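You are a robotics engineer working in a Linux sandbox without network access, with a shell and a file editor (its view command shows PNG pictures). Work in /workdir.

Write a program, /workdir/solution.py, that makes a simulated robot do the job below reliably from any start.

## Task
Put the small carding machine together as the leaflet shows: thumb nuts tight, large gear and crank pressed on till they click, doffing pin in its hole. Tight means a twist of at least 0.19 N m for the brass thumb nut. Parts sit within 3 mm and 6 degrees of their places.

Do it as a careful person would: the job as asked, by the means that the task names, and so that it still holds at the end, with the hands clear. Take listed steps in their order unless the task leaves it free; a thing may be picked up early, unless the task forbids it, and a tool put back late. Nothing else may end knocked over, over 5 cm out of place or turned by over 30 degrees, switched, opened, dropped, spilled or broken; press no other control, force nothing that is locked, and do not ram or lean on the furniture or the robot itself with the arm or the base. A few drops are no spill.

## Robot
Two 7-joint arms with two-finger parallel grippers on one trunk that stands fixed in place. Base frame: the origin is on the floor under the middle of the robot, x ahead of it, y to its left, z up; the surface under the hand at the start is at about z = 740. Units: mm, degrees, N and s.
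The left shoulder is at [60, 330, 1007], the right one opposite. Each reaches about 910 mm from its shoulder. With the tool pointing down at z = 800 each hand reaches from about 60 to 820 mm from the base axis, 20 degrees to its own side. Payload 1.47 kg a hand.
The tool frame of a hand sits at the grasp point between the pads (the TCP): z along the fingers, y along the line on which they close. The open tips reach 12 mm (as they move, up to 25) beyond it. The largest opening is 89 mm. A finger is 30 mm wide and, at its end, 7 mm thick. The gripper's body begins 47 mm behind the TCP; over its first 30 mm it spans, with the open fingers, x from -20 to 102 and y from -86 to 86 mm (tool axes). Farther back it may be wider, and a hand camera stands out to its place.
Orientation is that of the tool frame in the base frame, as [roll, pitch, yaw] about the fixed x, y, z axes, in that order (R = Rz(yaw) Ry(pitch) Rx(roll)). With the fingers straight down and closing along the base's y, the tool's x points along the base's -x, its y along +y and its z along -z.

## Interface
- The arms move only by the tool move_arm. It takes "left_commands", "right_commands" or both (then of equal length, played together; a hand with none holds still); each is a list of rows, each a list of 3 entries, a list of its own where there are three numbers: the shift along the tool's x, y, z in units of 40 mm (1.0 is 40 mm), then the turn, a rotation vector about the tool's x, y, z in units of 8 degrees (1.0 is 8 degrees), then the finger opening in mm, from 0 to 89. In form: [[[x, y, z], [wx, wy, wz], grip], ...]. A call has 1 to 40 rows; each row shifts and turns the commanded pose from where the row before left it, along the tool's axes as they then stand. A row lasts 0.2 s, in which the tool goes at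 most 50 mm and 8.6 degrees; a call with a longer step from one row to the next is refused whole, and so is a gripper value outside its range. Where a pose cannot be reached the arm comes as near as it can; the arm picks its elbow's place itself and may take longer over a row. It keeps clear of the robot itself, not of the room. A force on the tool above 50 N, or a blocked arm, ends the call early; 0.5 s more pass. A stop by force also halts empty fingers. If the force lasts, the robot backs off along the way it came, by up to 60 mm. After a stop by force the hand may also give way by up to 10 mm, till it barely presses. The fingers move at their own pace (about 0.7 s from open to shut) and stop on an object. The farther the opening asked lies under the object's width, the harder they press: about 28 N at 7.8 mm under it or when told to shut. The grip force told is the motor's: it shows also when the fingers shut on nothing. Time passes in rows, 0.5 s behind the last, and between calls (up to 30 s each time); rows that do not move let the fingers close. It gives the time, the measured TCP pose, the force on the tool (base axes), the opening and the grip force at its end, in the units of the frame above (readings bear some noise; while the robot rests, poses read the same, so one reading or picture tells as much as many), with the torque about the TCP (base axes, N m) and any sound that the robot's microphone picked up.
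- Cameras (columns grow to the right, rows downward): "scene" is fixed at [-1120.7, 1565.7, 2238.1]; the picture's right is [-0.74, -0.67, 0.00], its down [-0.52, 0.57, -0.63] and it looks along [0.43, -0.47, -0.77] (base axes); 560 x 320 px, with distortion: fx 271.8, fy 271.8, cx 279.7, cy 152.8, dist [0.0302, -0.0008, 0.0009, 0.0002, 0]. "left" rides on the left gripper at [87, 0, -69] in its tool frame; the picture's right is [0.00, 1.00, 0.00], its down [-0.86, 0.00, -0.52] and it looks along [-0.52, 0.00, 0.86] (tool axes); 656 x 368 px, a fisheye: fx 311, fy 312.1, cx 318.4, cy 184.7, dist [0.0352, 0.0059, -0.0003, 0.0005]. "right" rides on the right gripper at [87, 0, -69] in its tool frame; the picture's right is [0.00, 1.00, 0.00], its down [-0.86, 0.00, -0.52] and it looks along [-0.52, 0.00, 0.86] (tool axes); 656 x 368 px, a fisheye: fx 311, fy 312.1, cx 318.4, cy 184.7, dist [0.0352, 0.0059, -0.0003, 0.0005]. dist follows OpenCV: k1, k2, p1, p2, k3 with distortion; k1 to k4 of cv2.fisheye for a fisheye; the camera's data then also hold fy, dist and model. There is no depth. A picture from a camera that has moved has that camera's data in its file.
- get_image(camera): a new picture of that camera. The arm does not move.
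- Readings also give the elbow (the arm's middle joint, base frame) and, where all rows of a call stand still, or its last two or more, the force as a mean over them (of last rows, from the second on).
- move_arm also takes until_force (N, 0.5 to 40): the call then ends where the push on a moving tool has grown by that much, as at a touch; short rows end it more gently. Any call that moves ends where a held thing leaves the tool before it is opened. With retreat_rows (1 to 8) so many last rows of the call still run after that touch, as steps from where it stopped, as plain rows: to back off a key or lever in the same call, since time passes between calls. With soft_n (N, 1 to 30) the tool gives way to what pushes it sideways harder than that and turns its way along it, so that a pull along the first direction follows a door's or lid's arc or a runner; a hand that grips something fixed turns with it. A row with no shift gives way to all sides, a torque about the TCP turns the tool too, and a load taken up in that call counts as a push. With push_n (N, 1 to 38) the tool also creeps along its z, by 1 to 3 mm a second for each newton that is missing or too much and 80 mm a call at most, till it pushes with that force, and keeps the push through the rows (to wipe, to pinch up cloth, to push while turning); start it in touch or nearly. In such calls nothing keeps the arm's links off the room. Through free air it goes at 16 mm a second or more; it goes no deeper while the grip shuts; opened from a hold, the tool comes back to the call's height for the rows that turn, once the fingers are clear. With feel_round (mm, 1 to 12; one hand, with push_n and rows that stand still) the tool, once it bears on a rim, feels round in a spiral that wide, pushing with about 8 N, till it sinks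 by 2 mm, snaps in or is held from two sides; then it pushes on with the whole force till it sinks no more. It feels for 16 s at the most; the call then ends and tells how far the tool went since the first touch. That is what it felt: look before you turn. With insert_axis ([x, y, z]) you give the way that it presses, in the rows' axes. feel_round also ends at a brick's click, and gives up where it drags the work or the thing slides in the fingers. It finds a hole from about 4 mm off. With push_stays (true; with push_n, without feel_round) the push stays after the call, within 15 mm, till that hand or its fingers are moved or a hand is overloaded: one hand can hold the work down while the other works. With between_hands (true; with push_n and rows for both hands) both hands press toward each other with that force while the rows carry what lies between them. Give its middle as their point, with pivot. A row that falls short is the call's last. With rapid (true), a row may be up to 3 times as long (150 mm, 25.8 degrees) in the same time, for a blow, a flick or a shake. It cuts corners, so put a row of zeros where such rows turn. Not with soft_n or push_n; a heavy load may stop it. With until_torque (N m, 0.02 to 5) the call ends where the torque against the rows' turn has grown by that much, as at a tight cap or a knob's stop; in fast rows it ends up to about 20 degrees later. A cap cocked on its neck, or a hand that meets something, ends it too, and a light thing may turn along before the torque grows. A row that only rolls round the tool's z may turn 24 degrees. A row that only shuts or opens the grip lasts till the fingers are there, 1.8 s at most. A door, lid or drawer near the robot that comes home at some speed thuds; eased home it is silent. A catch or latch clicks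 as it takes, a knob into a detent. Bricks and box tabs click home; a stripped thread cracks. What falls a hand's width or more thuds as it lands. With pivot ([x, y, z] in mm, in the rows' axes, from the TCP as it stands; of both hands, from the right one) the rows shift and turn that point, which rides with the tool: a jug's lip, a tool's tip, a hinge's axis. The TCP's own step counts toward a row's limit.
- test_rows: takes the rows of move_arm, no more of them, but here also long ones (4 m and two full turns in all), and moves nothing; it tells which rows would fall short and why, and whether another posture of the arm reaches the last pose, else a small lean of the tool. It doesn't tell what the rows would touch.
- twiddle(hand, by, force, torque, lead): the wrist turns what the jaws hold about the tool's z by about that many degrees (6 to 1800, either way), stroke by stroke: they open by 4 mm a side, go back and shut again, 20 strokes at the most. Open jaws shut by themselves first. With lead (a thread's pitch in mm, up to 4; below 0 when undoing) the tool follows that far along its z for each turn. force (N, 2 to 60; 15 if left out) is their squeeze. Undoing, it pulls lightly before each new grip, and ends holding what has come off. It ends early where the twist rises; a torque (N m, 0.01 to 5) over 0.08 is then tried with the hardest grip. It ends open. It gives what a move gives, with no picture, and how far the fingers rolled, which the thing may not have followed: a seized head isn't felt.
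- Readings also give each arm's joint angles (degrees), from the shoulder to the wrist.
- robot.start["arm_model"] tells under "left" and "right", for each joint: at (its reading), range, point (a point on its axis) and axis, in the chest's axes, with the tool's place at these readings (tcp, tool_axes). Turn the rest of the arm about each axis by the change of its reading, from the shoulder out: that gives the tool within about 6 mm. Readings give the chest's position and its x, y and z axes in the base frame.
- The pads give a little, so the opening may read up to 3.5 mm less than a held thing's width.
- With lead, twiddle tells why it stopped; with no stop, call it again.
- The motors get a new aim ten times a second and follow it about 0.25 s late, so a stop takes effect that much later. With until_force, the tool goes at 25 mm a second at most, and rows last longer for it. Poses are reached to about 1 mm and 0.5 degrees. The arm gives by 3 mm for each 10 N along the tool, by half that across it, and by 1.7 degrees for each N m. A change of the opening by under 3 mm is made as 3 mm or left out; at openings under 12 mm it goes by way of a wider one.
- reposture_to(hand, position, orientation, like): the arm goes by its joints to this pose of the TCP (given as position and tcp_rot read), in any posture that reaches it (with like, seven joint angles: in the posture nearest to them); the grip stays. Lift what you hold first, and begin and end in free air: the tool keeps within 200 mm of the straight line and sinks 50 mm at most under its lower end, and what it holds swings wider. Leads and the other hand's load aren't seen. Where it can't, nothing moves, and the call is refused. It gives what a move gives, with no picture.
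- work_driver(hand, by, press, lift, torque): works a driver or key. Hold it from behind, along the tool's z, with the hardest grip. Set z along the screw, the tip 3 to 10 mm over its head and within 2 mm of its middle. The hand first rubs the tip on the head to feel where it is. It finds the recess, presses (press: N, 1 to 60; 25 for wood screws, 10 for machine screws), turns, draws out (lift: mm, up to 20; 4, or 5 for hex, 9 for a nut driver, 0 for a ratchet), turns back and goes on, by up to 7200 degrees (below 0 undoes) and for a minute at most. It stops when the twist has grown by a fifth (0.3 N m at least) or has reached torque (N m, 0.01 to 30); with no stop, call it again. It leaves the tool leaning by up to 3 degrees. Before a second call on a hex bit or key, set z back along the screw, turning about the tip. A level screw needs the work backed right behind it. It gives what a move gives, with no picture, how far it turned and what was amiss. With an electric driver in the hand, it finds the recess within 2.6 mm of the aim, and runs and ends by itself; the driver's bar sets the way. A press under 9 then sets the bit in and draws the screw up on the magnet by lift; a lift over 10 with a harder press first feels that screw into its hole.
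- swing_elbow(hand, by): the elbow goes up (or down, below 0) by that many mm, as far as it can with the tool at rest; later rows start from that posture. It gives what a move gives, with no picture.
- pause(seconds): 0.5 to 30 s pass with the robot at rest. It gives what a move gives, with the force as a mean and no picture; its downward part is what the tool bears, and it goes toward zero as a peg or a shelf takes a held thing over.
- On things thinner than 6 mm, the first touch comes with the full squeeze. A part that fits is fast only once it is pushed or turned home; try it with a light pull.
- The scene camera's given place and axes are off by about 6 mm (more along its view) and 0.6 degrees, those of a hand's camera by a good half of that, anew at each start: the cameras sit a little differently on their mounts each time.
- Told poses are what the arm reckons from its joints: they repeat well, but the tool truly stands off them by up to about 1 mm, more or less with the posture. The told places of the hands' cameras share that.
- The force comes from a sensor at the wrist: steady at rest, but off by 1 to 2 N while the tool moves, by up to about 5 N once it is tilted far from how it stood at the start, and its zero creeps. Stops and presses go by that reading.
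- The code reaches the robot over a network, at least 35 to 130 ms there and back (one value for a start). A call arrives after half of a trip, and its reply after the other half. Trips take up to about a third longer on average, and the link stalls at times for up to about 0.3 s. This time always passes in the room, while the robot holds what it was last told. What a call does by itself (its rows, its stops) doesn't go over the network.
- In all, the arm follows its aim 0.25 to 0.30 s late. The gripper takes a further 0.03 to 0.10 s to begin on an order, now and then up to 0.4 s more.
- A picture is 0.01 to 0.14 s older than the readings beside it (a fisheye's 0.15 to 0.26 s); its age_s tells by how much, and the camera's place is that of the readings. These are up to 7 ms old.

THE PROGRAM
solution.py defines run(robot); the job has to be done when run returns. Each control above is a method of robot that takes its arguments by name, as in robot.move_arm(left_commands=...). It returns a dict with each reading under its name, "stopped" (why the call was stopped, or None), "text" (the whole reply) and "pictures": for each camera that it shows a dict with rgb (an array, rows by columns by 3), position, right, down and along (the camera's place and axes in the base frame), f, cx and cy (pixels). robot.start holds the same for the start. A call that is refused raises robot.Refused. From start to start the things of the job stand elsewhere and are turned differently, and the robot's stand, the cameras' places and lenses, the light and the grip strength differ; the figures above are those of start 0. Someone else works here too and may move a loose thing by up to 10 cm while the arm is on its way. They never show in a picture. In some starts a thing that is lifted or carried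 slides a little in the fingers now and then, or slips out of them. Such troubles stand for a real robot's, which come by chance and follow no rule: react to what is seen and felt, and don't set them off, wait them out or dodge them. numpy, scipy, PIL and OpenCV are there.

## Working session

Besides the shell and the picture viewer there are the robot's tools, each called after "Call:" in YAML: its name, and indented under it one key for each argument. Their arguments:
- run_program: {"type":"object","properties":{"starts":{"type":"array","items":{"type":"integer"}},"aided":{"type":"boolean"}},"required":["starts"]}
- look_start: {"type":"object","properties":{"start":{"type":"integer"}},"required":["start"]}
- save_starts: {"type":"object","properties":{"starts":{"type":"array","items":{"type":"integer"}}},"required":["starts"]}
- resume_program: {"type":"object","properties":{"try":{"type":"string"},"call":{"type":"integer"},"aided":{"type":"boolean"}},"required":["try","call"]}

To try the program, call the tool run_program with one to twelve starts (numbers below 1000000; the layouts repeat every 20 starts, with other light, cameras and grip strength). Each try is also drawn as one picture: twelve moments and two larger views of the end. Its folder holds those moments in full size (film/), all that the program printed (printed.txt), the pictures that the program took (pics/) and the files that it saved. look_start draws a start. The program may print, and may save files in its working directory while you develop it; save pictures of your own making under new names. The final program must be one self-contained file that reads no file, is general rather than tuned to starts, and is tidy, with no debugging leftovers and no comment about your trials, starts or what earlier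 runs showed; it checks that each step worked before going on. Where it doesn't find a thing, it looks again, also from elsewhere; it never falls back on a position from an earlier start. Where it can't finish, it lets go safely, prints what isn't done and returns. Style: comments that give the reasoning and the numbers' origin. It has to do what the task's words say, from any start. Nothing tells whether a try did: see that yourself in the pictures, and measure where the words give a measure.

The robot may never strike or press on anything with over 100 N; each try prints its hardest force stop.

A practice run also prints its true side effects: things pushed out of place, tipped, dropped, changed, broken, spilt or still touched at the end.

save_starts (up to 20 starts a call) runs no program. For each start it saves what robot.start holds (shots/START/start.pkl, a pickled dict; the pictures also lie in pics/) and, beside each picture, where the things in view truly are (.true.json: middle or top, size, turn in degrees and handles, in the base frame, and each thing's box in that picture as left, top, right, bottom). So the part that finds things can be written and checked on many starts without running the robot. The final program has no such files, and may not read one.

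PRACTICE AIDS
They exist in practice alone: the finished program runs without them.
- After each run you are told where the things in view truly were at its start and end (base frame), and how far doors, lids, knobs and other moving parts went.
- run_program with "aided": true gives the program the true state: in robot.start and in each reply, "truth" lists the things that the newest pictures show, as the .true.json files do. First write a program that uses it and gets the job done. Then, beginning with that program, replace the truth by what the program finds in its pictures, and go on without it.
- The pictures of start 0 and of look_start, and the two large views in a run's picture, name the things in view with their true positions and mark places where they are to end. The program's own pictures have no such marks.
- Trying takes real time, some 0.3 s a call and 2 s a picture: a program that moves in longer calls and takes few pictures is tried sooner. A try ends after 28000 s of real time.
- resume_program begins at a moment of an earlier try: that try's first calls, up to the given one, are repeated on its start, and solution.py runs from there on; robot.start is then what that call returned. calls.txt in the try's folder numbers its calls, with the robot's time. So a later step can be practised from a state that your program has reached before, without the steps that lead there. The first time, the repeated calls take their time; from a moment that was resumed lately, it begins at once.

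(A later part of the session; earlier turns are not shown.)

Call:
run_program:
  starts: [185,188,182,184,196,194,197,193,195,198,199,180]

```text
start 185: the program ran to its end; ended at 2828 s after 1322 calls; force stops 0; side effects: none; picture: runs/029_start185/film.png
truly, at the start (base frame, mm): carder frame middle [527.0, 84.0, 792.0], turned -89.0 degrees; bronze bearing block middle [407.0, 312.0, 757.0], turned 23.0 degrees; bronze bearing block middle [407.0, 360.0, 757.0], turned -90.0 degrees; bronze bearing block middle [397.0, 420.0, 757.0], turned -90.0 degrees; bronze bearing block middle [355.0, 357.0, 757.0], turned 9.0 degrees; white feed pan middle [591.0, 344.0, 767.0], turned -90.0 degrees; small toothed roller middle [558.0, -180.0, 767.0], turned -79.0 degrees; large toothed drum middle [574.0, -305.0, 800.0], turned -79.0 degrees; dark cap rail middle [524.0, 528.0, 759.0], turned -6.0 degrees; black brush post middle [472.0, 380.0, 795.0], turned -90.0 degrees; dark cap rail middle [512.0, 475.0, 759.0], turned 0.0 degrees; black brush post middle [472.0, 344.0, 795.0], turned -90.0 degrees; small orange gear middle [447.0, -354.0, 755.0], turned -79.0 degrees; small packing brush middle [569.0, 429.0, 760.0], turned -90.0 degrees; red doffing pin middle [474.0, 306.0, 805.0], turned -90.0 degrees; brass thumb nut middle [437.0, 418.0, 755.0], turned 87.0 degrees
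truly, at the end (base frame, mm): carder frame middle [526.0, 151.0, 792.0], turned -2.0 degrees; bronze bearing block middle [588.0, 210.0, 813.0], turned -2.0 degrees; bronze bearing block middle [509.0, 213.0, 813.0], turned 178.0 degrees; bronze bearing block middle [504.0, 90.0, 813.0], turned 178.0 degrees; white feed pan middle [428.0, 153.0, 811.0], turned -2.0 degrees; small toothed roller middle [506.0, 144.0, 818.0], turned -2.0 degrees; large toothed drum middle [585.0, 134.0, 818.0], turned -3.0 degrees; dark cap rail middle [545.0, 88.0, 830.0], turned -2.0 degrees; black brush post middle [588.0, 210.0, 861.0], turned 100.0 degrees; dark cap rail middle [548.0, 211.0, 830.0], turned 178.0 degrees; black brush post middle [584.0, 87.0, 861.0], turned -92.0 degrees; small orange gear middle [582.0, 65.0, 818.0], turned -3.0 degrees; small packing brush middle [587.0, 148.0, 887.0], turned 178.0 degrees; red doffing pin middle [386.0, 217.0, 828.0], turned -92.0 degrees; brass thumb nut middle [425.0, 93.0, 845.0], turned -73.0 degrees; brass thumb nut middle [429.0, 215.0, 845.0], turned 106.0 degrees
#236 left arm did not get through: stopped (left hand): the held thing left the tool; the comma
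#583 rail has left the fingers.
#788 fingers did not close on the nut.
#1317 done 21

start 188: the program ran to its end; ended at 2749 s after 1316 calls; force stops 0; side effects: none; picture: runs/029_start188/film.png
truly, at the start (base frame, mm): carder frame middle [463.0, 39.0, 792.0], turned -88.0 degrees; bronze bearing block middle [414.0, 390.0, 757.0], turned -89.0 degrees; bronze bearing block middle [369.0, 330.0, 757.0], turned -89.0 degrees; bronze bearing block middle [359.0, 390.0, 757.0], turned -89.0 degrees; bronze bearing block middle [315.0, 284.0, 757.0], turned -89.0 degrees; white feed pan middle [553.0, 316.0, 767.0], turned -89.0 degrees; small toothed roller middle [520.0, -231.0, 767.0], turned -89.0 degrees; large toothed drum middle [515.0, -356.0, 800.0], turned -89.0 degrees; dark cap rail middle [510.0, 483.0, 759.0], turned 3.0 degrees; black brush post middle [434.0, 350.0, 795.0], turned -89.0 degrees; dark cap rail middle [473.0, 446.0, 759.0], turned 1.0 degrees; black brush post middle [434.0, 314.0, 795.0], turned -89.0 degrees; small orange gear middle [378.0, -403.0, 755.0], turned -101.0 degrees; small packing brush middle [530.0, 400.0, 760.0], turned -89.0 degrees; red doffing pin middle [437.0, 276.0, 805.0], turned -89.0 degrees; brass thumb nut middle [348.0, 501.0, 755.0], turned 23.0 degrees
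truly, at the end (base frame, mm): carder frame middle [462.0, 41.0, 792.0], turned 4.0 degrees; bronze bearing block middle [527.0, -16.0, 813.0], turned -176.0 degrees; bronze bearing block middle [447.0, -21.0, 813.0], turned -176.0 degrees; bronze bearing block middle [439.0, 101.0, 813.0], turned -176.0 degrees; white feed pan middle [365.0, 34.0, 811.0], turned 4.0 degrees; small toothed roller middle [444.0, 33.0, 818.0], turned 3.0 degrees; large toothed drum middle [523.0, 31.0, 818.0], turned 4.0 degrees; dark cap rail middle [488.0, -18.0, 830.0], turned 4.0 degrees; black brush post middle [527.0, -16.0, 861.0], turned 109.0 degrees; dark cap rail middle [479.0, 104.0, 830.0], turned 4.0 degrees; black brush post middle [518.0, 107.0, 861.0], turned -81.0 degrees; small orange gear middle [529.0, -38.0, 818.0], turned -175.0 degrees; small packing brush middle [522.0, 45.0, 887.0], turned -176.0 degrees; red doffing pin middle [315.0, 91.0, 828.0], turned 106.0 degrees; brass thumb nut middle [368.0, -27.0, 845.0], turned 14.0 degrees; brass thumb nut middle [359.0, 95.0, 845.0], turned 132.0 degrees
#1310 done 21

start 182: the program ran to its end; ended at 2419 s after 1144 calls; force stops 0; side effects: none; picture: runs/029_start182/film.png
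truly, at the start (base frame, mm): carder frame middle [554.0, 4.0, 792.0], turned -35.0 degrees; bronze bearing block middle [499.0, 344.0, 757.0], turned -88.0 degrees; bronze bearing block middle [475.0, 243.0, 757.0], turned 3.0 degrees; bronze bearing block middle [444.0, 342.0, 757.0], turned -88.0 degrees; bronze bearing block middle [403.0, 235.0, 757.0], turned -88.0 degrees; white feed pan middle [641.0, 273.0, 767.0], turned -88.0 degrees; small toothed roller middle [606.0, -252.0, 767.0], turned -83.0 degrees; large toothed drum middle [613.0, -377.0, 800.0], turned -83.0 degrees; dark cap rail middle [555.0, 445.0, 759.0], turned 2.0 degrees; black brush post middle [520.0, 305.0, 795.0], turned -88.0 degrees; dark cap rail middle [557.0, 401.0, 759.0], turned 2.0 degrees; black brush post middle [522.0, 269.0, 795.0], turned -88.0 degrees; small orange gear middle [482.0, -404.0, 755.0], turned -123.0 degrees; small packing brush middle [615.0, 357.0, 760.0], turned -88.0 degrees; red doffing pin middle [525.0, 231.0, 805.0], turned -88.0 degrees; brass thumb nut middle [387.0, 437.0, 755.0], turned -88.0 degrees
truly, at the end (base frame, mm): carder frame middle [525.0, 90.0, 792.0], turned -5.0 degrees; bronze bearing block middle [512.0, 153.0, 813.0], turned -5.0 degrees; bronze bearing block middle [590.0, 146.0, 813.0], turned 175.0 degrees; bronze bearing block middle [501.0, 31.0, 813.0], turned 175.0 degrees; white feed pan middle [428.0, 99.0, 811.0], turned -5.0 degrees; small toothed roller middle [506.0, 85.0, 818.0], turned -5.0 degrees; large toothed drum middle [584.0, 71.0, 818.0], turned -5.0 degrees; dark cap rail middle [541.0, 28.0, 830.0], turned -5.0 degrees; black brush post middle [591.0, 146.0, 861.0], turned -92.0 degrees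; dark cap rail middle [551.0, 149.0, 830.0], turned -5.0 degrees; black brush post middle [580.0, 24.0, 861.0], turned 115.0 degrees; small orange gear middle [579.0, 2.0, 818.0], turned 175.0 degrees; small packing brush middle [586.0, 86.0, 887.0], turned 175.0 degrees; red doffing pin middle [388.0, 163.0, 828.0], turned -93.0 degrees; brass thumb nut middle [660.0, 18.0, 845.0], turned 176.0 degrees; brass thumb nut middle [432.0, 159.0, 845.0], turned -104.0 degrees
#1139 done 21

start 184: the program ran to its end; ended at 2747 s after 1321 calls; force stops 0; side effects: none; picture: runs/029_start184/film.png
truly, at the start (base frame, mm): carder frame middle [533.0, -184.0, 792.0], turned 7.0 degrees; bronze bearing block middle [528.0, 218.0, 757.0], turned -169.0 degrees; bronze bearing block middle [497.0, 103.0, 757.0], turned -31.0 degrees; bronze bearing block middle [476.0, 197.0, 757.0], turned -86.0 degrees; bronze bearing block middle [477.0, 154.0, 757.0], turned -180.0 degrees; white feed pan middle [675.0, 134.0, 767.0], turned -86.0 degrees; small toothed roller middle [643.0, -434.0, 767.0], turned -94.0 degrees; large toothed drum middle [626.0, -558.0, 800.0], turned -94.0 degrees; dark cap rail middle [584.0, 304.0, 759.0], turned 4.0 degrees; black brush post middle [553.0, 162.0, 795.0], turned -86.0 degrees; dark cap rail middle [605.0, 271.0, 759.0], turned -177.0 degrees; black brush post middle [556.0, 126.0, 795.0], turned -86.0 degrees; small orange gear middle [490.0, -572.0, 755.0], turned -94.0 degrees; small packing brush middle [647.0, 218.0, 760.0], turned -86.0 degrees; red doffing pin middle [560.0, 89.0, 805.0], turned -86.0 degrees; brass thumb nut middle [399.0, 296.0, 755.0], turned 45.0 degrees
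truly, at the end (base frame, mm): carder frame middle [522.0, -61.0, 792.0], turned -5.0 degrees; bronze bearing block middle [509.0, 2.0, 813.0], turned 175.0 degrees; bronze bearing block middle [497.0, -120.0, 813.0], turned -6.0 degrees; bronze bearing block middle [588.0, -5.0, 813.0], turned 175.0 degrees; white feed pan middle [424.0, -52.0, 811.0], turned -5.0 degrees; small toothed roller middle [502.0, -66.0, 818.0], turned -6.0 degrees; large toothed drum middle [580.0, -81.0, 818.0], turned -6.0 degrees; dark cap rail middle [548.0, -2.0, 830.0], turned -5.0 degrees; black brush post middle [587.0, -5.0, 861.0], turned 86.0 degrees; dark cap rail middle [537.0, -123.0, 830.0], turned 175.0 degrees; black brush post middle [576.0, -127.0, 861.0], turned -92.0 degrees; small orange gear middle [573.0, -150.0, 818.0], turned 174.0 degrees; small packing brush middle [582.0, -66.0, 887.0], turned 175.0 degrees; red doffing pin middle [385.0, 13.0, 828.0], turned -91.0 degrees; brass thumb nut middle [418.0, -112.0, 845.0], turned 165.0 degrees; brass thumb nut middle [429.0, 9.0, 845.0], turned -100.0 degrees
#246 right arm did not get through: stopped in row 3 (right hand): the held thing left the tool
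#494 roller has left the fingers.
#1022 right arm did not get through: stopped in row 5 (right hand): the held thing left the tool
#1315 done 21

start 196: the program ran to its end; ended at 1451 s after 839 calls; force stops 0; side effects: none; picture: runs/029_start196/film.png
truly, at the start (base frame, mm): carder frame middle [590.0, -104.0, 792.0], turned -120.0 degrees; bronze bearing block middle [565.0, 235.0, 757.0], turned -89.0 degrees; bronze bearing block middle [528.0, 150.0, 757.0], turned 84.0 degrees; bronze bearing block middle [510.0, 234.0, 757.0], turned -89.0 degrees; bronze bearing block middle [467.0, 128.0, 757.0], turned -89.0 degrees; white feed pan middle [705.0, 161.0, 767.0], turned -89.0 degrees; small toothed roller middle [685.0, -390.0, 767.0], turned -85.0 degrees; large toothed drum middle [688.0, -515.0, 800.0], turned -85.0 degrees; dark cap rail middle [624.0, 334.0, 759.0], turned 1.0 degrees; black brush post middle [586.0, 195.0, 795.0], turned -89.0 degrees; dark cap rail middle [625.0, 290.0, 759.0], turned 1.0 degrees; black brush post middle [586.0, 159.0, 795.0], turned -89.0 degrees; small orange gear middle [543.0, -517.0, 755.0], turned -114.0 degrees; small packing brush middle [682.0, 245.0, 760.0], turned -89.0 degrees; red doffing pin middle [589.0, 121.0, 805.0], turned -89.0 degrees; brass thumb nut middle [462.0, 344.0, 755.0], turned 96.0 degrees
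truly, at the end (base frame, mm): carder frame middle [558.0, -23.0, 792.0], turned 1.0 degrees; bronze bearing block middle [618.0, -84.0, 813.0], turned -180.0 degrees; bronze bearing block middle [539.0, 38.0, 813.0], turned 0.0 degrees; bronze bearing block middle [617.0, 39.0, 813.0], turned 0.0 degrees; bronze bearing block middle [540.0, -84.0, 813.0], turned -180.0 degrees; white feed pan middle [460.0, -24.0, 811.0], turned 0.0 degrees; small toothed roller middle [685.0, -390.0, 768.0], turned -85.0 degrees; large toothed drum middle [962.0, -425.0, 794.0], turned -25.0 degrees; dark cap rail middle [624.0, 334.0, 759.0], turned 1.0 degrees; black brush post middle [586.0, 195.0, 795.0], turned -89.0 degrees; dark cap rail middle [625.0, 290.0, 759.0], turned 1.0 degrees; black brush post middle [586.0, 159.0, 795.0], turned -89.0 degrees; small orange gear middle [543.0, -517.0, 755.0], turned -114.0 degrees; small packing brush middle [682.0, 245.0, 760.0], turned -89.0 degrees; red doffing pin middle [589.0, 121.0, 805.0], turned -89.0 degrees; brass thumb nut middle [462.0, 344.0, 755.0], turned 96.0 degrees
#520 left arm did not get through: stopped in row 6 (left hand): the held thing left the tool; 
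#696 right arm did not get through: stopped in row 9 (right hand): the held thing left the tool
#815 right arm finds no place to look from.
#824 right arm finds no place to look from.
#829 right arm finds no place to look from.
#834 right arm finds no place to look from.
#839 STOPPED at step 6 the right arm finds no place to look from

start 194: the program ran to its end; ended at 2366 s after 1131 calls; force stops 0; side effects: none; picture: runs/029_start194/film.png
truly, at the start (base frame, mm): carder frame middle [495.0, -57.0, 792.0], turned -19.0 degrees; bronze bearing block middle [342.0, 422.0, 757.0], turned 12.0 degrees; bronze bearing block middle [424.0, 263.0, 757.0], turned -9.0 degrees; bronze bearing block middle [397.0, 320.0, 757.0], turned -90.0 degrees; bronze bearing block middle [362.0, 261.0, 757.0], turned -139.0 degrees; white feed pan middle [591.0, 244.0, 767.0], turned -90.0 degrees; small toothed roller middle [558.0, -286.0, 767.0], turned -81.0 degrees; large toothed drum middle [570.0, -411.0, 800.0], turned -81.0 degrees; dark cap rail middle [512.0, 419.0, 759.0], turned 0.0 degrees; black brush post middle [472.0, 280.0, 795.0], turned -90.0 degrees; dark cap rail middle [512.0, 375.0, 759.0], turned 0.0 degrees; black brush post middle [472.0, 244.0, 795.0], turned -90.0 degrees; small orange gear middle [425.0, -420.0, 755.0], turned -37.0 degrees; small packing brush middle [569.0, 329.0, 760.0], turned -90.0 degrees; red doffing pin middle [474.0, 206.0, 805.0], turned -90.0 degrees; brass thumb nut middle [301.0, 270.0, 751.0], turned -64.0 degrees
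truly, at the end (base frame, mm): carder frame middle [485.0, 63.0, 792.0], turned 1.0 degrees; bronze bearing block middle [547.0, 3.0, 813.0], turned 1.0 degrees; bronze bearing block middle [467.0, 1.0, 813.0], turned -179.0 degrees; bronze bearing block middle [466.0, 124.0, 813.0], turned -179.0 degrees; white feed pan middle [387.0, 61.0, 811.0], turned 1.0 degrees; small toothed roller middle [466.0, 56.0, 818.0], turned 0.0 degrees; large toothed drum middle [546.0, 49.0, 818.0], turned 1.0 degrees; dark cap rail middle [507.0, 2.0, 830.0], turned 1.0 degrees; black brush post middle [544.0, 125.0, 861.0], turned -92.0 degrees; dark cap rail middle [504.0, 124.0, 830.0], turned 1.0 degrees; black brush post middle [547.0, 3.0, 861.0], turned -90.0 degrees; small orange gear middle [547.0, -19.0, 818.0], turned 1.0 degrees; small packing brush middle [546.0, 63.0, 887.0], turned -179.0 degrees; red doffing pin middle [341.0, 122.0, 828.0], turned 105.0 degrees; brass thumb nut middle [626.0, 4.0, 845.0], turned 115.0 degrees; brass thumb nut middle [624.0, 126.0, 845.0], turned -99.0 degrees
#1126 done 21

start 197: the program ran to its end; ended at 2283 s after 1129 calls; force stops 0; side effects: none; picture: runs/029_start197/film.png
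truly, at the start (base frame, mm): carder frame middle [514.0, 83.0, 792.0], turned 10.0 degrees; bronze bearing block middle [452.0, 420.0, 757.0], turned -90.0 degrees; bronze bearing block middle [407.0, 332.0, 757.0], turned -165.0 degrees; bronze bearing block middle [397.0, 420.0, 757.0], turned -90.0 degrees; bronze bearing block middle [352.0, 315.0, 757.0], turned -90.0 degrees; white feed pan middle [591.0, 344.0, 767.0], turned -90.0 degrees; small toothed roller middle [596.0, -185.0, 767.0], turned -92.0 degrees; large toothed drum middle [584.0, -309.0, 800.0], turned -92.0 degrees; dark cap rail middle [560.0, 553.0, 757.0], turned 14.0 degrees; black brush post middle [472.0, 380.0, 795.0], turned -90.0 degrees; dark cap rail middle [512.0, 475.0, 759.0], turned 0.0 degrees; black brush post middle [472.0, 344.0, 795.0], turned -90.0 degrees; small orange gear middle [449.0, -329.0, 755.0], turned -92.0 degrees; small packing brush middle [569.0, 429.0, 760.0], turned -90.0 degrees; red doffing pin middle [474.0, 306.0, 805.0], turned -90.0 degrees; brass thumb nut middle [344.0, 517.0, 755.0], turned -90.0 degrees
truly, at the end (base frame, mm): carder frame middle [513.0, 94.0, 792.0], turned 12.0 degrees; bronze bearing block middle [584.0, 47.0, 813.0], turned -168.0 degrees; bronze bearing block middle [507.0, 30.0, 813.0], turned -168.0 degrees; bronze bearing block middle [481.0, 150.0, 813.0], turned -168.0 degrees; white feed pan middle [417.0, 72.0, 811.0], turned 12.0 degrees; small toothed roller middle [496.0, 83.0, 818.0], turned 12.0 degrees; large toothed drum middle [574.0, 92.0, 818.0], turned 12.0 degrees; dark cap rail middle [546.0, 39.0, 830.0], turned 12.0 degrees; black brush post middle [558.0, 166.0, 861.0], turned 102.0 degrees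; dark cap rail middle [520.0, 158.0, 830.0], turned 12.0 degrees; black brush post middle [584.0, 47.0, 861.0], turned 117.0 degrees; small orange gear middle [588.0, 25.0, 818.0], turned 12.0 degrees; small packing brush middle [571.0, 107.0, 887.0], turned -168.0 degrees; red doffing pin middle [360.0, 123.0, 828.0], turned 115.0 degrees; brass thumb nut middle [636.0, 183.0, 845.0], turned 122.0 degrees; brass thumb nut middle [403.0, 132.0, 845.0], turned 165.0 degrees
#1124 done 21

start 193: the program ran to its end; ended at 2687 s after 1269 calls; force stops 0; side effects: none; picture: runs/029_start193/film.png
truly, at the start (base frame, mm): carder frame middle [543.0, 13.0, 792.0], turned 1.0 degrees; bronze bearing block middle [502.0, 270.0, 757.0], turned -90.0 degrees; bronze bearing block middle [457.0, 210.0, 757.0], turned -90.0 degrees; bronze bearing block middle [447.0, 270.0, 757.0], turned -90.0 degrees; bronze bearing block middle [427.0, 165.0, 757.0], turned 165.0 degrees; white feed pan middle [641.0, 194.0, 767.0], turned -90.0 degrees; small toothed roller middle [610.0, -355.0, 767.0], turned -90.0 degrees; large toothed drum middle [604.0, -480.0, 800.0], turned -90.0 degrees; dark cap rail middle [562.0, 369.0, 759.0], turned 0.0 degrees; black brush post middle [522.0, 230.0, 795.0], turned -90.0 degrees; dark cap rail middle [562.0, 325.0, 759.0], turned 0.0 degrees; black brush post middle [522.0, 194.0, 795.0], turned -90.0 degrees; small orange gear middle [469.0, -506.0, 755.0], turned -90.0 degrees; small packing brush middle [619.0, 279.0, 760.0], turned -90.0 degrees; red doffing pin middle [524.0, 156.0, 805.0], turned -90.0 degrees; brass thumb nut middle [460.0, 406.0, 751.0], turned -76.0 degrees
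truly, at the end (base frame, mm): carder frame middle [515.0, 26.0, 792.0], turned 2.0 degrees; bronze bearing block middle [498.0, -36.0, 813.0], turned 2.0 degrees; bronze bearing block middle [573.0, 89.0, 813.0], turned -178.0 degrees; bronze bearing block middle [494.0, 86.0, 813.0], turned -178.0 degrees; white feed pan middle [417.0, 21.0, 811.0], turned 2.0 degrees; small toothed roller middle [496.0, 18.0, 818.0], turned 2.0 degrees; large toothed drum middle [575.0, 14.0, 818.0], turned 2.0 degrees; dark cap rail middle [532.0, 88.0, 830.0], turned 2.0 degrees; black brush post middle [572.0, 90.0, 861.0], turned 107.0 degrees; dark cap rail middle [538.0, -35.0, 830.0], turned 3.0 degrees; black brush post middle [578.0, -33.0, 861.0], turned -115.0 degrees; small orange gear middle [577.0, -55.0, 818.0], turned -178.0 degrees; small packing brush middle [575.0, 28.0, 887.0], turned -178.0 degrees; red doffing pin middle [370.0, 81.0, 828.0], turned -88.0 degrees; brass thumb nut middle [413.0, 83.0, 845.0], turned -57.0 degrees; brass thumb nut middle [418.0, -39.0, 845.0], turned -160.0 degrees
#1264 done 21

start 195: the program ran to its end; ended at 2436 s after 1224 calls; force stops 0; side effects: none; picture: runs/029_start195/film.png
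truly, at the start (base frame, mm): carder frame middle [478.0, -12.0, 792.0], turned -178.0 degrees; bronze bearing block middle [452.0, 370.0, 757.0], turned -90.0 degrees; bronze bearing block middle [407.0, 310.0, 757.0], turned -90.0 degrees; bronze bearing block middle [397.0, 370.0, 757.0], turned -90.0 degrees; bronze bearing block middle [352.0, 265.0, 757.0], turned -90.0 degrees; white feed pan middle [591.0, 294.0, 767.0], turned -90.0 degrees; small toothed roller middle [549.0, -208.0, 767.0], turned -96.0 degrees; large toothed drum middle [529.0, -331.0, 800.0], turned -96.0 degrees; dark cap rail middle [512.0, 469.0, 759.0], turned 0.0 degrees; black brush post middle [472.0, 330.0, 795.0], turned -90.0 degrees; dark cap rail middle [512.0, 425.0, 759.0], turned 0.0 degrees; black brush post middle [472.0, 294.0, 795.0], turned -90.0 degrees; small orange gear middle [393.0, -343.0, 755.0], turned -96.0 degrees; small packing brush middle [569.0, 379.0, 760.0], turned -90.0 degrees; red doffing pin middle [474.0, 256.0, 805.0], turned -90.0 degrees; brass thumb nut middle [344.0, 467.0, 755.0], turned -90.0 degrees
truly, at the end (base frame, mm): carder frame middle [509.0, 111.0, 792.0], turned -3.0 degrees; bronze bearing block middle [565.0, 47.0, 813.0], turned 177.0 degrees; bronze bearing block middle [493.0, 173.0, 813.0], turned 177.0 degrees; bronze bearing block middle [486.0, 51.0, 813.0], turned -3.0 degrees; white feed pan middle [411.0, 115.0, 811.0], turned -3.0 degrees; small toothed roller middle [489.0, 103.0, 818.0], turned -4.0 degrees; large toothed drum middle [568.0, 93.0, 818.0], turned -4.0 degrees; dark cap rail middle [526.0, 49.0, 830.0], turned -3.0 degrees; black brush post middle [572.0, 169.0, 861.0], turned -93.0 degrees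; dark cap rail middle [532.0, 171.0, 830.0], turned -3.0 degrees; black brush post middle [565.0, 47.0, 861.0], turned -92.0 degrees; small orange gear middle [563.0, 24.0, 818.0], turned 176.0 degrees; small packing brush middle [569.0, 108.0, 887.0], turned 177.0 degrees; red doffing pin middle [368.0, 180.0, 828.0], turned 102.0 degrees; brass thumb nut middle [407.0, 55.0, 845.0], turned 47.0 degrees; brass thumb nut middle [652.0, 165.0, 845.0], turned -78.0 degrees
#1219 done 21

start 198: the program ran to its end; ended at 2272 s after 1102 calls; force stops 0; side effects: none; picture: runs/029_start198/film.png
truly, at the start (base frame, mm): carder frame middle [504.0, -118.0, 792.0], turned 140.0 degrees; bronze bearing block middle [460.0, 234.0, 757.0], turned -8.0 degrees; bronze bearing block middle [415.0, 165.0, 757.0], turned -89.0 degrees; bronze bearing block middle [404.0, 225.0, 757.0], turned -89.0 degrees; bronze bearing block middle [361.0, 119.0, 757.0], turned -89.0 degrees; white feed pan middle [599.0, 153.0, 767.0], turned -89.0 degrees; small toothed roller middle [550.0, -379.0, 767.0], turned -85.0 degrees; large toothed drum middle [552.0, -504.0, 800.0], turned -85.0 degrees; dark cap rail middle [516.0, 327.0, 759.0], turned 1.0 degrees; black brush post middle [479.0, 187.0, 795.0], turned -89.0 degrees; dark cap rail middle [517.0, 283.0, 759.0], turned 1.0 degrees; black brush post middle [480.0, 151.0, 795.0], turned -89.0 degrees; small orange gear middle [420.0, -539.0, 755.0], turned -85.0 degrees; small packing brush middle [575.0, 238.0, 760.0], turned -89.0 degrees; red doffing pin middle [483.0, 113.0, 805.0], turned -89.0 degrees; brass thumb nut middle [348.0, 321.0, 755.0], turned -89.0 degrees
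truly, at the end (base frame, mm): carder frame middle [483.0, -11.0, 792.0], turned 1.0 degrees; bronze bearing block middle [463.0, 50.0, 813.0], turned 1.0 degrees; bronze bearing block middle [465.0, -72.0, 813.0], turned 1.0 degrees; bronze bearing block middle [542.0, 52.0, 813.0], turned -179.0 degrees; white feed pan middle [386.0, -14.0, 811.0], turned 1.0 degrees; small toothed roller middle [464.0, -18.0, 818.0], turned 1.0 degrees; large toothed drum middle [544.0, -24.0, 818.0], turned 2.0 degrees; dark cap rail middle [505.0, -71.0, 830.0], turned 1.0 degrees; black brush post middle [542.0, 52.0, 861.0], turned 107.0 degrees; dark cap rail middle [503.0, 51.0, 830.0], turned 1.0 degrees; black brush post middle [545.0, -71.0, 861.0], turned -87.0 degrees; small orange gear middle [546.0, -93.0, 818.0], turned -178.0 degrees; small packing brush middle [544.0, -9.0, 887.0], turned -179.0 degrees; red doffing pin middle [339.0, 47.0, 828.0], turned -87.0 degrees; brass thumb nut middle [383.0, 48.0, 845.0], turned 71.0 degrees; brass thumb nut middle [622.0, 53.0, 845.0], turned 133.0 degrees
#1096 done 21

start 199: the program ran to its end; ended at 2810 s after 1505 calls; force stops 0; side effects: none; picture: runs/029_start199/film.png
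truly, at the start (base frame, mm): carder frame middle [461.0, 130.0, 792.0], turned -161.0 degrees; bronze bearing block middle [391.0, 441.0, 757.0], turned -84.0 degrees; bronze bearing block middle [352.0, 377.0, 757.0], turned -84.0 degrees; bronze bearing block middle [336.0, 436.0, 757.0], turned -84.0 degrees; bronze bearing block middle [302.0, 327.0, 757.0], turned -84.0 degrees; white feed pan middle [537.0, 379.0, 767.0], turned -84.0 degrees; small toothed roller middle [530.0, -186.0, 767.0], turned -101.0 degrees; large toothed drum middle [499.0, -308.0, 800.0], turned -101.0 degrees; dark cap rail middle [441.0, 546.0, 759.0], turned 6.0 degrees; black brush post middle [415.0, 403.0, 795.0], turned -84.0 degrees; dark cap rail middle [445.0, 502.0, 759.0], turned 6.0 degrees; black brush post middle [418.0, 368.0, 795.0], turned -84.0 degrees; small orange gear middle [362.0, -307.0, 755.0], turned -101.0 degrees; small packing brush middle [506.0, 462.0, 760.0], turned -84.0 degrees; red doffing pin middle [424.0, 330.0, 805.0], turned -85.0 degrees; brass thumb nut middle [382.0, 336.0, 755.0], turned 13.0 degrees
truly, at the end (base frame, mm): carder frame middle [455.0, 125.0, 792.0], turned 6.0 degrees; bronze bearing block middle [521.0, 70.0, 813.0], turned -174.0 degrees; bronze bearing block middle [431.0, 184.0, 813.0], turned -174.0 degrees; bronze bearing block middle [509.0, 192.0, 813.0], turned -174.0 degrees; bronze bearing block middle [443.0, 62.0, 813.0], turned -174.0 degrees; white feed pan middle [358.0, 115.0, 811.0], turned 5.0 degrees; small toothed roller middle [437.0, 116.0, 818.0], turned 6.0 degrees; large toothed drum middle [516.0, 115.0, 818.0], turned 6.0 degrees; dark cap rail middle [481.0, 65.0, 830.0], turned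 6.0 degrees; black brush post middle [415.0, 403.0, 795.0], turned -84.0 degrees; dark cap rail middle [470.0, 187.0, 830.0], turned 6.0 degrees; black brush post middle [418.0, 368.0, 795.0], turned -84.0 degrees; small orange gear middle [362.0, -307.0, 755.0], turned -101.0 degrees; small packing brush middle [506.0, 462.0, 760.0], turned -84.0 degrees; red doffing pin middle [424.0, 330.0, 805.0], turned -85.0 degrees; brass thumb nut middle [363.0, 54.0, 845.0], turned 73.0 degrees
#394 pan did not go in.
#865 nut does not sit right.
#891 nut is gone.
#986 Trying again, as no nut was found.
#1084 Trying again, as no nut was found.
#1182 Trying again, as no nut was found.
#1313 nut is gone.
#1407 Trying again, as no nut was found.
#1505 STOPPED at step 13 no nut was found

start 180: the program ran to its end; ended at 2502 s after 1288 calls; force stops 0; side effects: none; picture: runs/029_start180/film.png
truly, at the start (base frame, mm): carder frame middle [530.0, -68.0, 792.0], turned -17.0 degrees; bronze bearing block middle [461.0, 321.0, 757.0], turned -90.0 degrees; bronze bearing block middle [416.0, 260.0, 757.0], turned -90.0 degrees; bronze bearing block middle [406.0, 320.0, 757.0], turned -90.0 degrees; bronze bearing block middle [362.0, 215.0, 757.0], turned -90.0 degrees; white feed pan middle [601.0, 245.0, 767.0], turned -90.0 degrees; small toothed roller middle [541.0, -279.0, 767.0], turned -80.0 degrees; large toothed drum middle [555.0, -404.0, 800.0], turned -80.0 degrees; dark cap rail middle [521.0, 420.0, 759.0], turned 0.0 degrees; black brush post middle [481.0, 281.0, 795.0], turned -90.0 degrees; dark cap rail middle [521.0, 376.0, 759.0], turned 0.0 degrees; black brush post middle [482.0, 245.0, 795.0], turned -90.0 degrees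; small orange gear middle [431.0, -433.0, 755.0], turned 179.0 degrees; small packing brush middle [578.0, 330.0, 760.0], turned -90.0 degrees; red doffing pin middle [483.0, 207.0, 805.0], turned -90.0 degrees; brass thumb nut middle [353.0, 417.0, 755.0], turned -90.0 degrees
truly, at the end (base frame, mm): carder frame middle [490.0, 78.0, 792.0], turned 1.0 degrees; bronze bearing block middle [470.0, 138.0, 813.0], turned 1.0 degrees; bronze bearing block middle [549.0, 140.0, 813.0], turned -179.0 degrees; bronze bearing block middle [471.0, 16.0, 813.0], turned 1.0 degrees; white feed pan middle [392.0, 75.0, 811.0], turned 1.0 degrees; small toothed roller middle [471.0, 70.0, 818.0], turned 0.0 degrees; large toothed drum middle [550.0, 64.0, 818.0], turned 0.0 degrees; dark cap rail middle [509.0, 139.0, 830.0], turned 1.0 degrees; black brush post middle [549.0, 140.0, 861.0], turned -87.0 degrees; dark cap rail middle [511.0, 17.0, 830.0], turned 1.0 degrees; black brush post middle [551.0, 17.0, 861.0], turned -88.0 degrees; small orange gear middle [550.0, -5.0, 818.0], turned 180.0 degrees; small packing brush middle [550.0, 79.0, 887.0], turned -179.0 degrees; red doffing pin middle [345.0, 137.0, 828.0], turned 16.0 degrees; brass thumb nut middle [630.0, 19.0, 845.0], turned 153.0 degrees; brass thumb nut middle [390.0, 137.0, 845.0], turned 132.0 degrees
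#499 left arm did not get through: stopped in row 5 (left hand): the held thing left the tool; 
#882 right arm did not get through: stopped (right hand): the held thing left the tool; the com
#944 right arm did not get through: stopped in row 4 (right hand): the held thing left the tool
#1283 done 21
```

```bash
cd /workdir; ls runs | tail -14; cat dev/l.sh dev/k.sh; W=190 dev/l.sh 029_start199 815 895
```

```text
028_start172
028_start176
029_start180
029_start182
029_start184
029_start185
029_start188
029_start193
029_start194
029_start195
029_start196
029_start197
029_start198
029_start199
#!/bin/bash
# l.sh RUN FROM TO : log lines between two call numbers, compact
f=$(ls -d /workdir/runs/$1*|head -1)/log.txt
awk -v a=$2 -v b=$3 '{ if (match($0,/^  #[0-9]+/)) n=substr($0,4,RLENGTH-3)+0; if (n>=a && n<=b) print }' $f | sed -e 's/move_ [a-z_]*=/mv/' -e 's/; the commanded pose is now the measured one//' -e 's/ (\(left\|right\) hand)//' -e 's/\.0\b//g' | if [ -z "$4" ]; then sed -e 's/ M \[[^]]*\]//' -e 's/ ely -*[0-9]*//' | grep -v ' image '; else cat; fi | cut -c1-${W:-230}
#!/bin/bash
# k.sh RUN FROM TO : key lines only
W=${W:-150} /workdir/dev/l.sh $1 $2 $3 1 | grep -E '^!!|^refit|^hold|^confirm|==|^fetched|image|STOP|^frame|^note' | sed -e 's/ M \[[^]]*\]//' -e 's/ q \[.*STOP/ STOP/' | awk '/ image /{p=p" "$4; c=$1; next} {if(p!="")printf "(%s%s) ",c,p; p=""; print}'
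  #815 t1715 l repos [454.6,124.6,949.8] [179.9,-0.2,57.6] F [-0.9,-0.8,0.9] w 40.1 0 q [28,-4,-1,124,0,60,85]
  #816 t1716 l mv2 [454.5,124.6,949.8] [179.9,-0.2,57.5] F [-0.9,-0.9,0.8] w 40.1 0 q [28,-4,-1,124,0,60,85]
frame left True <[455.3,124.5,740] hx5.7 z[0,-0,1]> by [0.1,-0.1,0,0,0,0.1] w 0.63
  #818 t1718 l repos [398.6,152.2,949.9] [-180,-0.1,30.2] F [-1,-1.4,1] w 40.1 0.1 q [30,-16,-2,136,-1,60,58]
  #819 t1720 l repos [350.6,174.9,949.7] [-179.8,-0.1,7.1] F [-1.1,-0.8,0.7] w 40.1 0 q [29,-27,-1,145,-1,61,36]
  #820 t1721 l mv2 [351.1,175.7,945.4] [179.7,0.3,7.1] F [-0.8,-1,0.6] w 40.1 0 q [29,-26,-1,146,0,61,35]
  #822 t1723 l repos [350.9,175.2,945.6] [179.8,-0.1,-63] F [-0.9,-0.6,0.6] w 40.1 0.1 q [28,-26,0,146,0,61,-35]
  #823 t1724 l mv2 [350.8,175.2,945.7] [179.8,-0.1,-62.8] F [-1,-0.8,0.6] w 40.1 0.1 q [28,-26,0,146,0,61,-35]
confirm nut [0,0.4,-0.1,-0,0.2,-0] w 0.49
confirm nut [-0.5,0.3,-0.4,-0.9,2.1,-0] w 0.49
== STEP 13 nut call 824 real 2681 cpu 169
  #825 t1727 l repos [367.8,262.8,945.6] [179.6,-0.2,-47.2] F [-0.7,-0.9,0.6] w 40.1 0.1 q [12,-30,0,148,0,62,-35]
  #826 t1728 l repos [382.3,335.7,946.2] [-179.9,-0.1,-33.9] F [-0.8,-0.7,0.6] w 40.1 0.1 q [-1,-28,0,147,0,61,-35]
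  #827 t1730 l mv7 [380.5,334.9,870.5] [-179.9,0.1,-34] F [-1,-0.6,0.9] w 40.1 0.1 q [0,-21,0,155,0,46,-34]
  #829 t1732 l repos [382.1,335.4,900.9] [-179.9,-0.2,36.1] F [-0.9,-0.8,0.6] w 40.1 0 q [-1,-24,0,152,0,52,35]
  #830 t1733 l mv2 [382,335.5,900.7] [-179.9,-0.1,36] F [-1,-0.9,0.6] w 40.1 0.1 q [-1,-24,0,152,0,52,35]
refit nut True <[381.6,336,745.7] hx103.3 z[-0,-0,1]> by [-0.1,0.7,-0.3,1.3,0.8,103.2] w 0.53 [0.52,0.52]
  #832 t1742 l repos [373.8,338.2,900.8] [-179.9,-0.2,-16.8] F [-1.1,-1,0.8] w 40.1 0 q [-1,-26,0,154,0,53,-18]
  #833 t1744 l mv7 [371.8,338.3,823.3] [179.9,0.1,-16.8] F [-1,-0.9,1.1] w 31.9 0.1 q [-1,-15,-1,160,0,36,-18]
refit nut True <[381.6,336,745.7] hx103.3 z[-0,0,1]> by [-0,-0,0,-0,-0,-0] w 0.53 [0.52,0.51,0.49]
  #835 t1745 l mv3 [372.9,338.9,800.6] [179.9,0.1,-16.8] F [-1.1,-1.1,1] w 31.9 0 q [-1,-10,-1,160,0,30,-18]
  #836 t1747 l mv7 until_f=5 [373.7,339,778.2] [179.9,0.1,-16.8] F [-1.1,-0.7,1.1] w 31.9 0 q [-1,-6,-1,161,0,25,-18]
  #837 t1748 l mv2 [373.7,339.1,778.2] [179.9,0.1,-16.8] F [-0.9,-0.6,1.1] w 26.4 27.9 q [-1,-6,-1,161,0,25,-18]
  #838 t1752 l mv13 until_f=15 [372.8,339.1,813.6] [179.9,0.1,-16.8] F [-0.7,-0.8,0.3] w 26.4 27.5 q [-1,-13,-1,160,0,33,-18]
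fetched nut left final True tilt 0.14 goal <[600.6,77.6,842.1] hx110.7 z[0,-0,1]>
  #839 t1753 l mv4 [372.9,338.8,932.2] [179.9,0.1,-16.8] F [-0.7,-1.1,-0.3] w 26.4 28.1 q [-1,-29,-1,150,0,59,-18]
  #840 t1755 l repos [449,249.3,932.3] [179.9,0,-14.2] F [-0.5,-0.9,0.5] w 26.4 28.1 q [11,-11,0,135,0,56,-3]
  #841 t1756 l repos [506.4,180.5,932.3] [-179.8,0.2,-12.4] F [-0.9,-0.8,0.3] w 26.4 27.4 q [14,2,4,120,0,58,6]
  #842 t1757 l repos [554.3,124.5,933.1] [-179.9,0.1,-10.8] F [-0.9,-0.6,0.2] w 26.4 27.5 q [22,14,1,105,0,61,12]
  #843 t1758 l repos [592,79.3,932.2] [-179.9,0.2,-9.4] F [-1.2,-0.7,-0.1] w 26.4 27 q [24,25,2,90,-1,66,16]
  #844 t1760 l mv3 [592.2,78.5,903.9] [-180,0,-9.4] F [-0.4,-1,0] w 26.4 27.7 q [24,26,2,93,-1,61,16]
hold nut [0.36,-0.08,-0.32] [0.01,-0.09,-0.01] agree [0.78,0.79] frame 0.55
  #846 t1762 l mv5 [592.4,78.7,882.9] [-180,0,-9.4] F [-0.8,-1.1,0.8] w 26.4 27.7 q [24,27,2,94,-1,58,16]
     rel [0.4,-0.3,8.6,0,0.1,-0.1]
  #847 t1764 l mv7 until_f=4.8 [592.1,79.4,876] [-180,0,-9.3] F [-0.8,-0.8,0.3] w 26.4 27.8 q [24,28,2,95,-1,57,16] STOP 7: touch
     rel [0.2,0.4,1.7,0,0.1,0]
  #848 t1784 l twidd by=1800 lead=1 torque=0.25 [594.1,79.9,873.9] [179.6,0,-29.3] F [-1,-0.9,0.9] w 0 22.6 q [20,28,6,95,-3,57,-2] fingers rolled: 200 strokes: 2 stopped: the grip shut on n
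  #849 t1786 l mv5 [594.1,79.5,918.8] [179.5,0,-29.3] F [-0.9,-0.8,0.5] w 0 23 q [20,26,6,91,-3,64,-3]
  #850 t1788 l repos [548.1,94.7,929.7] [179.7,-0.2,-57.1] F [-1.1,-0.8,0.5] w 0 22.2 q [20,16,6,104,-1,61,-30]
  #851 t1789 l repos [501.6,109.3,939.8] [179.8,-0.3,-84.7] F [-1.1,-1,0.5] w 0 22.7 q [18,6,9,114,-1,60,-58]
  #852 t1790 l repos [454.7,124.5,950.9] [-179.8,0.1,-112.6] F [-1.2,-0.5,1.1] w 0 22.4 q [18,-4,10,124,1,60,-86]
  #853 t1791 l mv2 [455.1,124.5,950.7] [-179.9,0.1,-112.5] F [-0.9,-0.5,0.8] w 0 22.9 q [18,-4,10,124,1,60,-85]
  #855 t1795 l repos [455.6,124.5,950.4] [179.9,0.1,57.5] F [-0.9,-1.1,0.9] w 0 22.1 q [25,-4,2,124,0,60,85]
  #856 t1796 l mv2 [455.5,124.4,950.1] [180,0.1,57.4] F [-0.8,-1.1,1] w 0 22.5 q [25,-3,2,124,0,60,85]
frame left True <[455.3,124.8,740] hx5.6 z[0,-0,1]> by [0,0.3,0,0,0,-0] w 0.66
  #858 t1798 l repos [516.4,104.9,950.8] [-179.9,0.2,37.5] F [-0.9,-0.6,0.5] w 0 22.9 q [24,8,2,110,0,62,64]
  #859 t1799 l repos [564.7,89.6,949.6] [-179.9,0.3,21.7] F [-0.9,-1,0.3] w 0 22.5 q [22,18,3,97,-1,66,48]
  #860 t1800 l repos [601,77.9,949.5] [-179.9,-0.1,10.1] F [-0.7,-0.7,0.4] w 0 22.2 q [24,26,1,86,0,69,35]
  #861 t1801 l mv2 [600.5,77.9,946.4] [-179.9,0,9.9] F [-0.8,-0.8,0.5] w 0 23.3 q [24,26,1,86,0,68,35]
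  #863 t1803 l repos [600.7,77.8,945.9] [180,0,-60.3] F [-1.1,-0.8,0.6] w 0 22.7 q [23,26,3,86,-1,68,-34]
  #864 t1804 l mv2 [600.5,77.8,946] [180,0,-60.2] F [-1,-0.7,0.6] w 0 22.9 q [23,26,3,86,-1,68,-34]
confirm nut [-0,0,0.1,-0,0,-0] w 0.09
confirm nut [8.2,4.7,-7.6,-12.4,5.8,-0] w 0.12
!! Trying again,as the nut does not sit right.
  #866 t1806 l mv2 [600.2,77.8,950.4] [180,0,-60.2] F [-0.6,-0.8,0.8] w 0 22.7 q [23,25,3,86,-1,69,-34]
  #867 t1807 l repos [558.4,91.5,950.6] [-179.8,-0.1,-75] F [-0.8,-0.5,0.7] w 0 22.6 q [21,16,5,99,-2,65,-48]
  #868 t1808 l repos [506.8,108.1,950.3] [-179.7,-0.1,-93.9] F [-0.8,-0.8,0.8] w 0 23.9 q [19,6,7,112,-1,61,-67]
  #869 t1809 l repos [455.8,124.4,950.2] [-179.6,0,-112.3] F [-0.9,-0.7,0.8] w 0 22 q [19,-4,8,124,1,59,-85]
  #870 t1810 l mv2 [455.5,124.6,950.1] [-179.8,0,-112.2] F [-1,-0.8,0.5] w 0 22.9 q [19,-4,8,124,1,59,-85]
  #872 t1814 l repos [455.5,124.5,950.2] [179.8,-0.2,57.5] F [-1,-0.7,0.6] w 0 22.8 q [25,-4,2,124,0,60,85]
  #873 t1815 l mv2 [455.5,124.4,950.2] [179.8,-0.2,57.5] F [-1,-0.8,0.7] w 0 22.5 q [25,-4,2,124,0,60,85]
frame left True <[455.3,125.2,740] hx5.8 z[0,-0,1]> by [0,0.4,0,-0,0,0.1] w 0.62
  #875 t1817 l repos [516.3,104.5,950.7] [179.9,0,37.9] F [-0.9,-0.9,0.7] w 0 22.7 q [24,8,2,110,0,62,64]
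  #876 t1818 l repos [565.1,89.4,950.1] [179.9,0.1,22] F [-0.9,-0.7,0.9] w 0 22.5 q [23,18,3,97,-1,65,48]
  #877 t1819 l repos [600.9,77.7,950] [180,0.2,9.9] F [-0.8,-0.8,0.5] w 0 22.8 q [24,26,1,86,0,69,35]
  #878 t1820 l mv3 [600.6,78.1,931] [-179.9,-0.3,10] F [-0.9,-0.6,0.5] w 0 22.9 q [24,26,1,88,-1,66,35]
  #880 t1822 l repos [600.9,78.4,931] [-180,-0.2,-60.1] F [-0.4,-0.8,0.8] w 0 22.8 q [23,26,2,88,-1,66,-35]
  #881 t1823 l mv2 [601.1,77.8,930.9] [-180,-0.2,-59.9] F [-0.8,-1.1,0.8] w 0 22.6 q [23,26,2,88,-1,66,-34]
refit nut False <[600.6,77.8,836.4] hx110.6 z[0,0,1]> by [0,0,0,0,0,0] w 0.53 [0.09,0.11]
  #883 t1829 l repos [600.2,77.4,950.4] [-179.9,-0.2,-125.2] F [-0.9,-1.1,0.5] w 0 23.1 q [24,25,2,86,0,69,-100]
  #884 t1830 l mv2 [600.3,77.5,950.4] [-179.9,-0.2,-125] F [-0.9,-1,0.5] w 0 22.2 q [24,25,2,86,0,69,-100]
  #886 t1832 l repos [600.3,77.5,950.2] [-180,-0.1,-25.1] F [-1.1,-0.7,0.8] w 0 22.9 q [26,25,-1,86,1,69,0]
  #887 t1834 l mv2 [600.4,77.4,950.2] [-180,-0.1,-25.2] F [-1.1,-0.8,0.8] w 0 22.7 q [26,25,-1,86,1,69,0]
  #889 t1836 l repos [600.9,78,950.1] [-179.9,-0.1,75] F [-1.3,-0.7,0.9] w 0 22.7 q [27,26,-2,86,1,69,99]
  #890 t1837 l mv2 [600.9,78,950.1] [-180,-0.1,74.9] F [-1.2,-0.8,0.9] w 0 22.8 q [27,26,-2,86,1,69,99]
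refit nut False <[600.6,77.8,836.4] hx110.6 z[0,0,1]> by [0,0,0,0,0,0] w 0.53 [0.09,0.13,0.1]
!! Trying again,as the nut is gone.
  #892 t1849 l repos [558.7,124.3,987.2] [179.7,-0.2,59.4] F [-1.1,-1,0.5] w 0 22.7 q [24,12,-1,98,0,69,82]
  #893 t1850 l repos [508.5,180.3,1032.6] [180,-0.1,40.2] F [-0.4,-0.7,0.9] w 0 22.6 q [20,-1,-2,108,0,74,59]
  #894 t1851 l repos [458.4,235.5,1077.6] [179.9,-0.3,22] F [-0.7,-0.7,1] w 0 23.5 q [14,-14,0,113,0,80,35]
  #895 t1853 l repos [399.7,300,1129.9] [-179.9,-0.2,0.2] F [-0.8,-0.8,0.1] w 0 22.4 q [5,-25,0,114,0,91,5]
```

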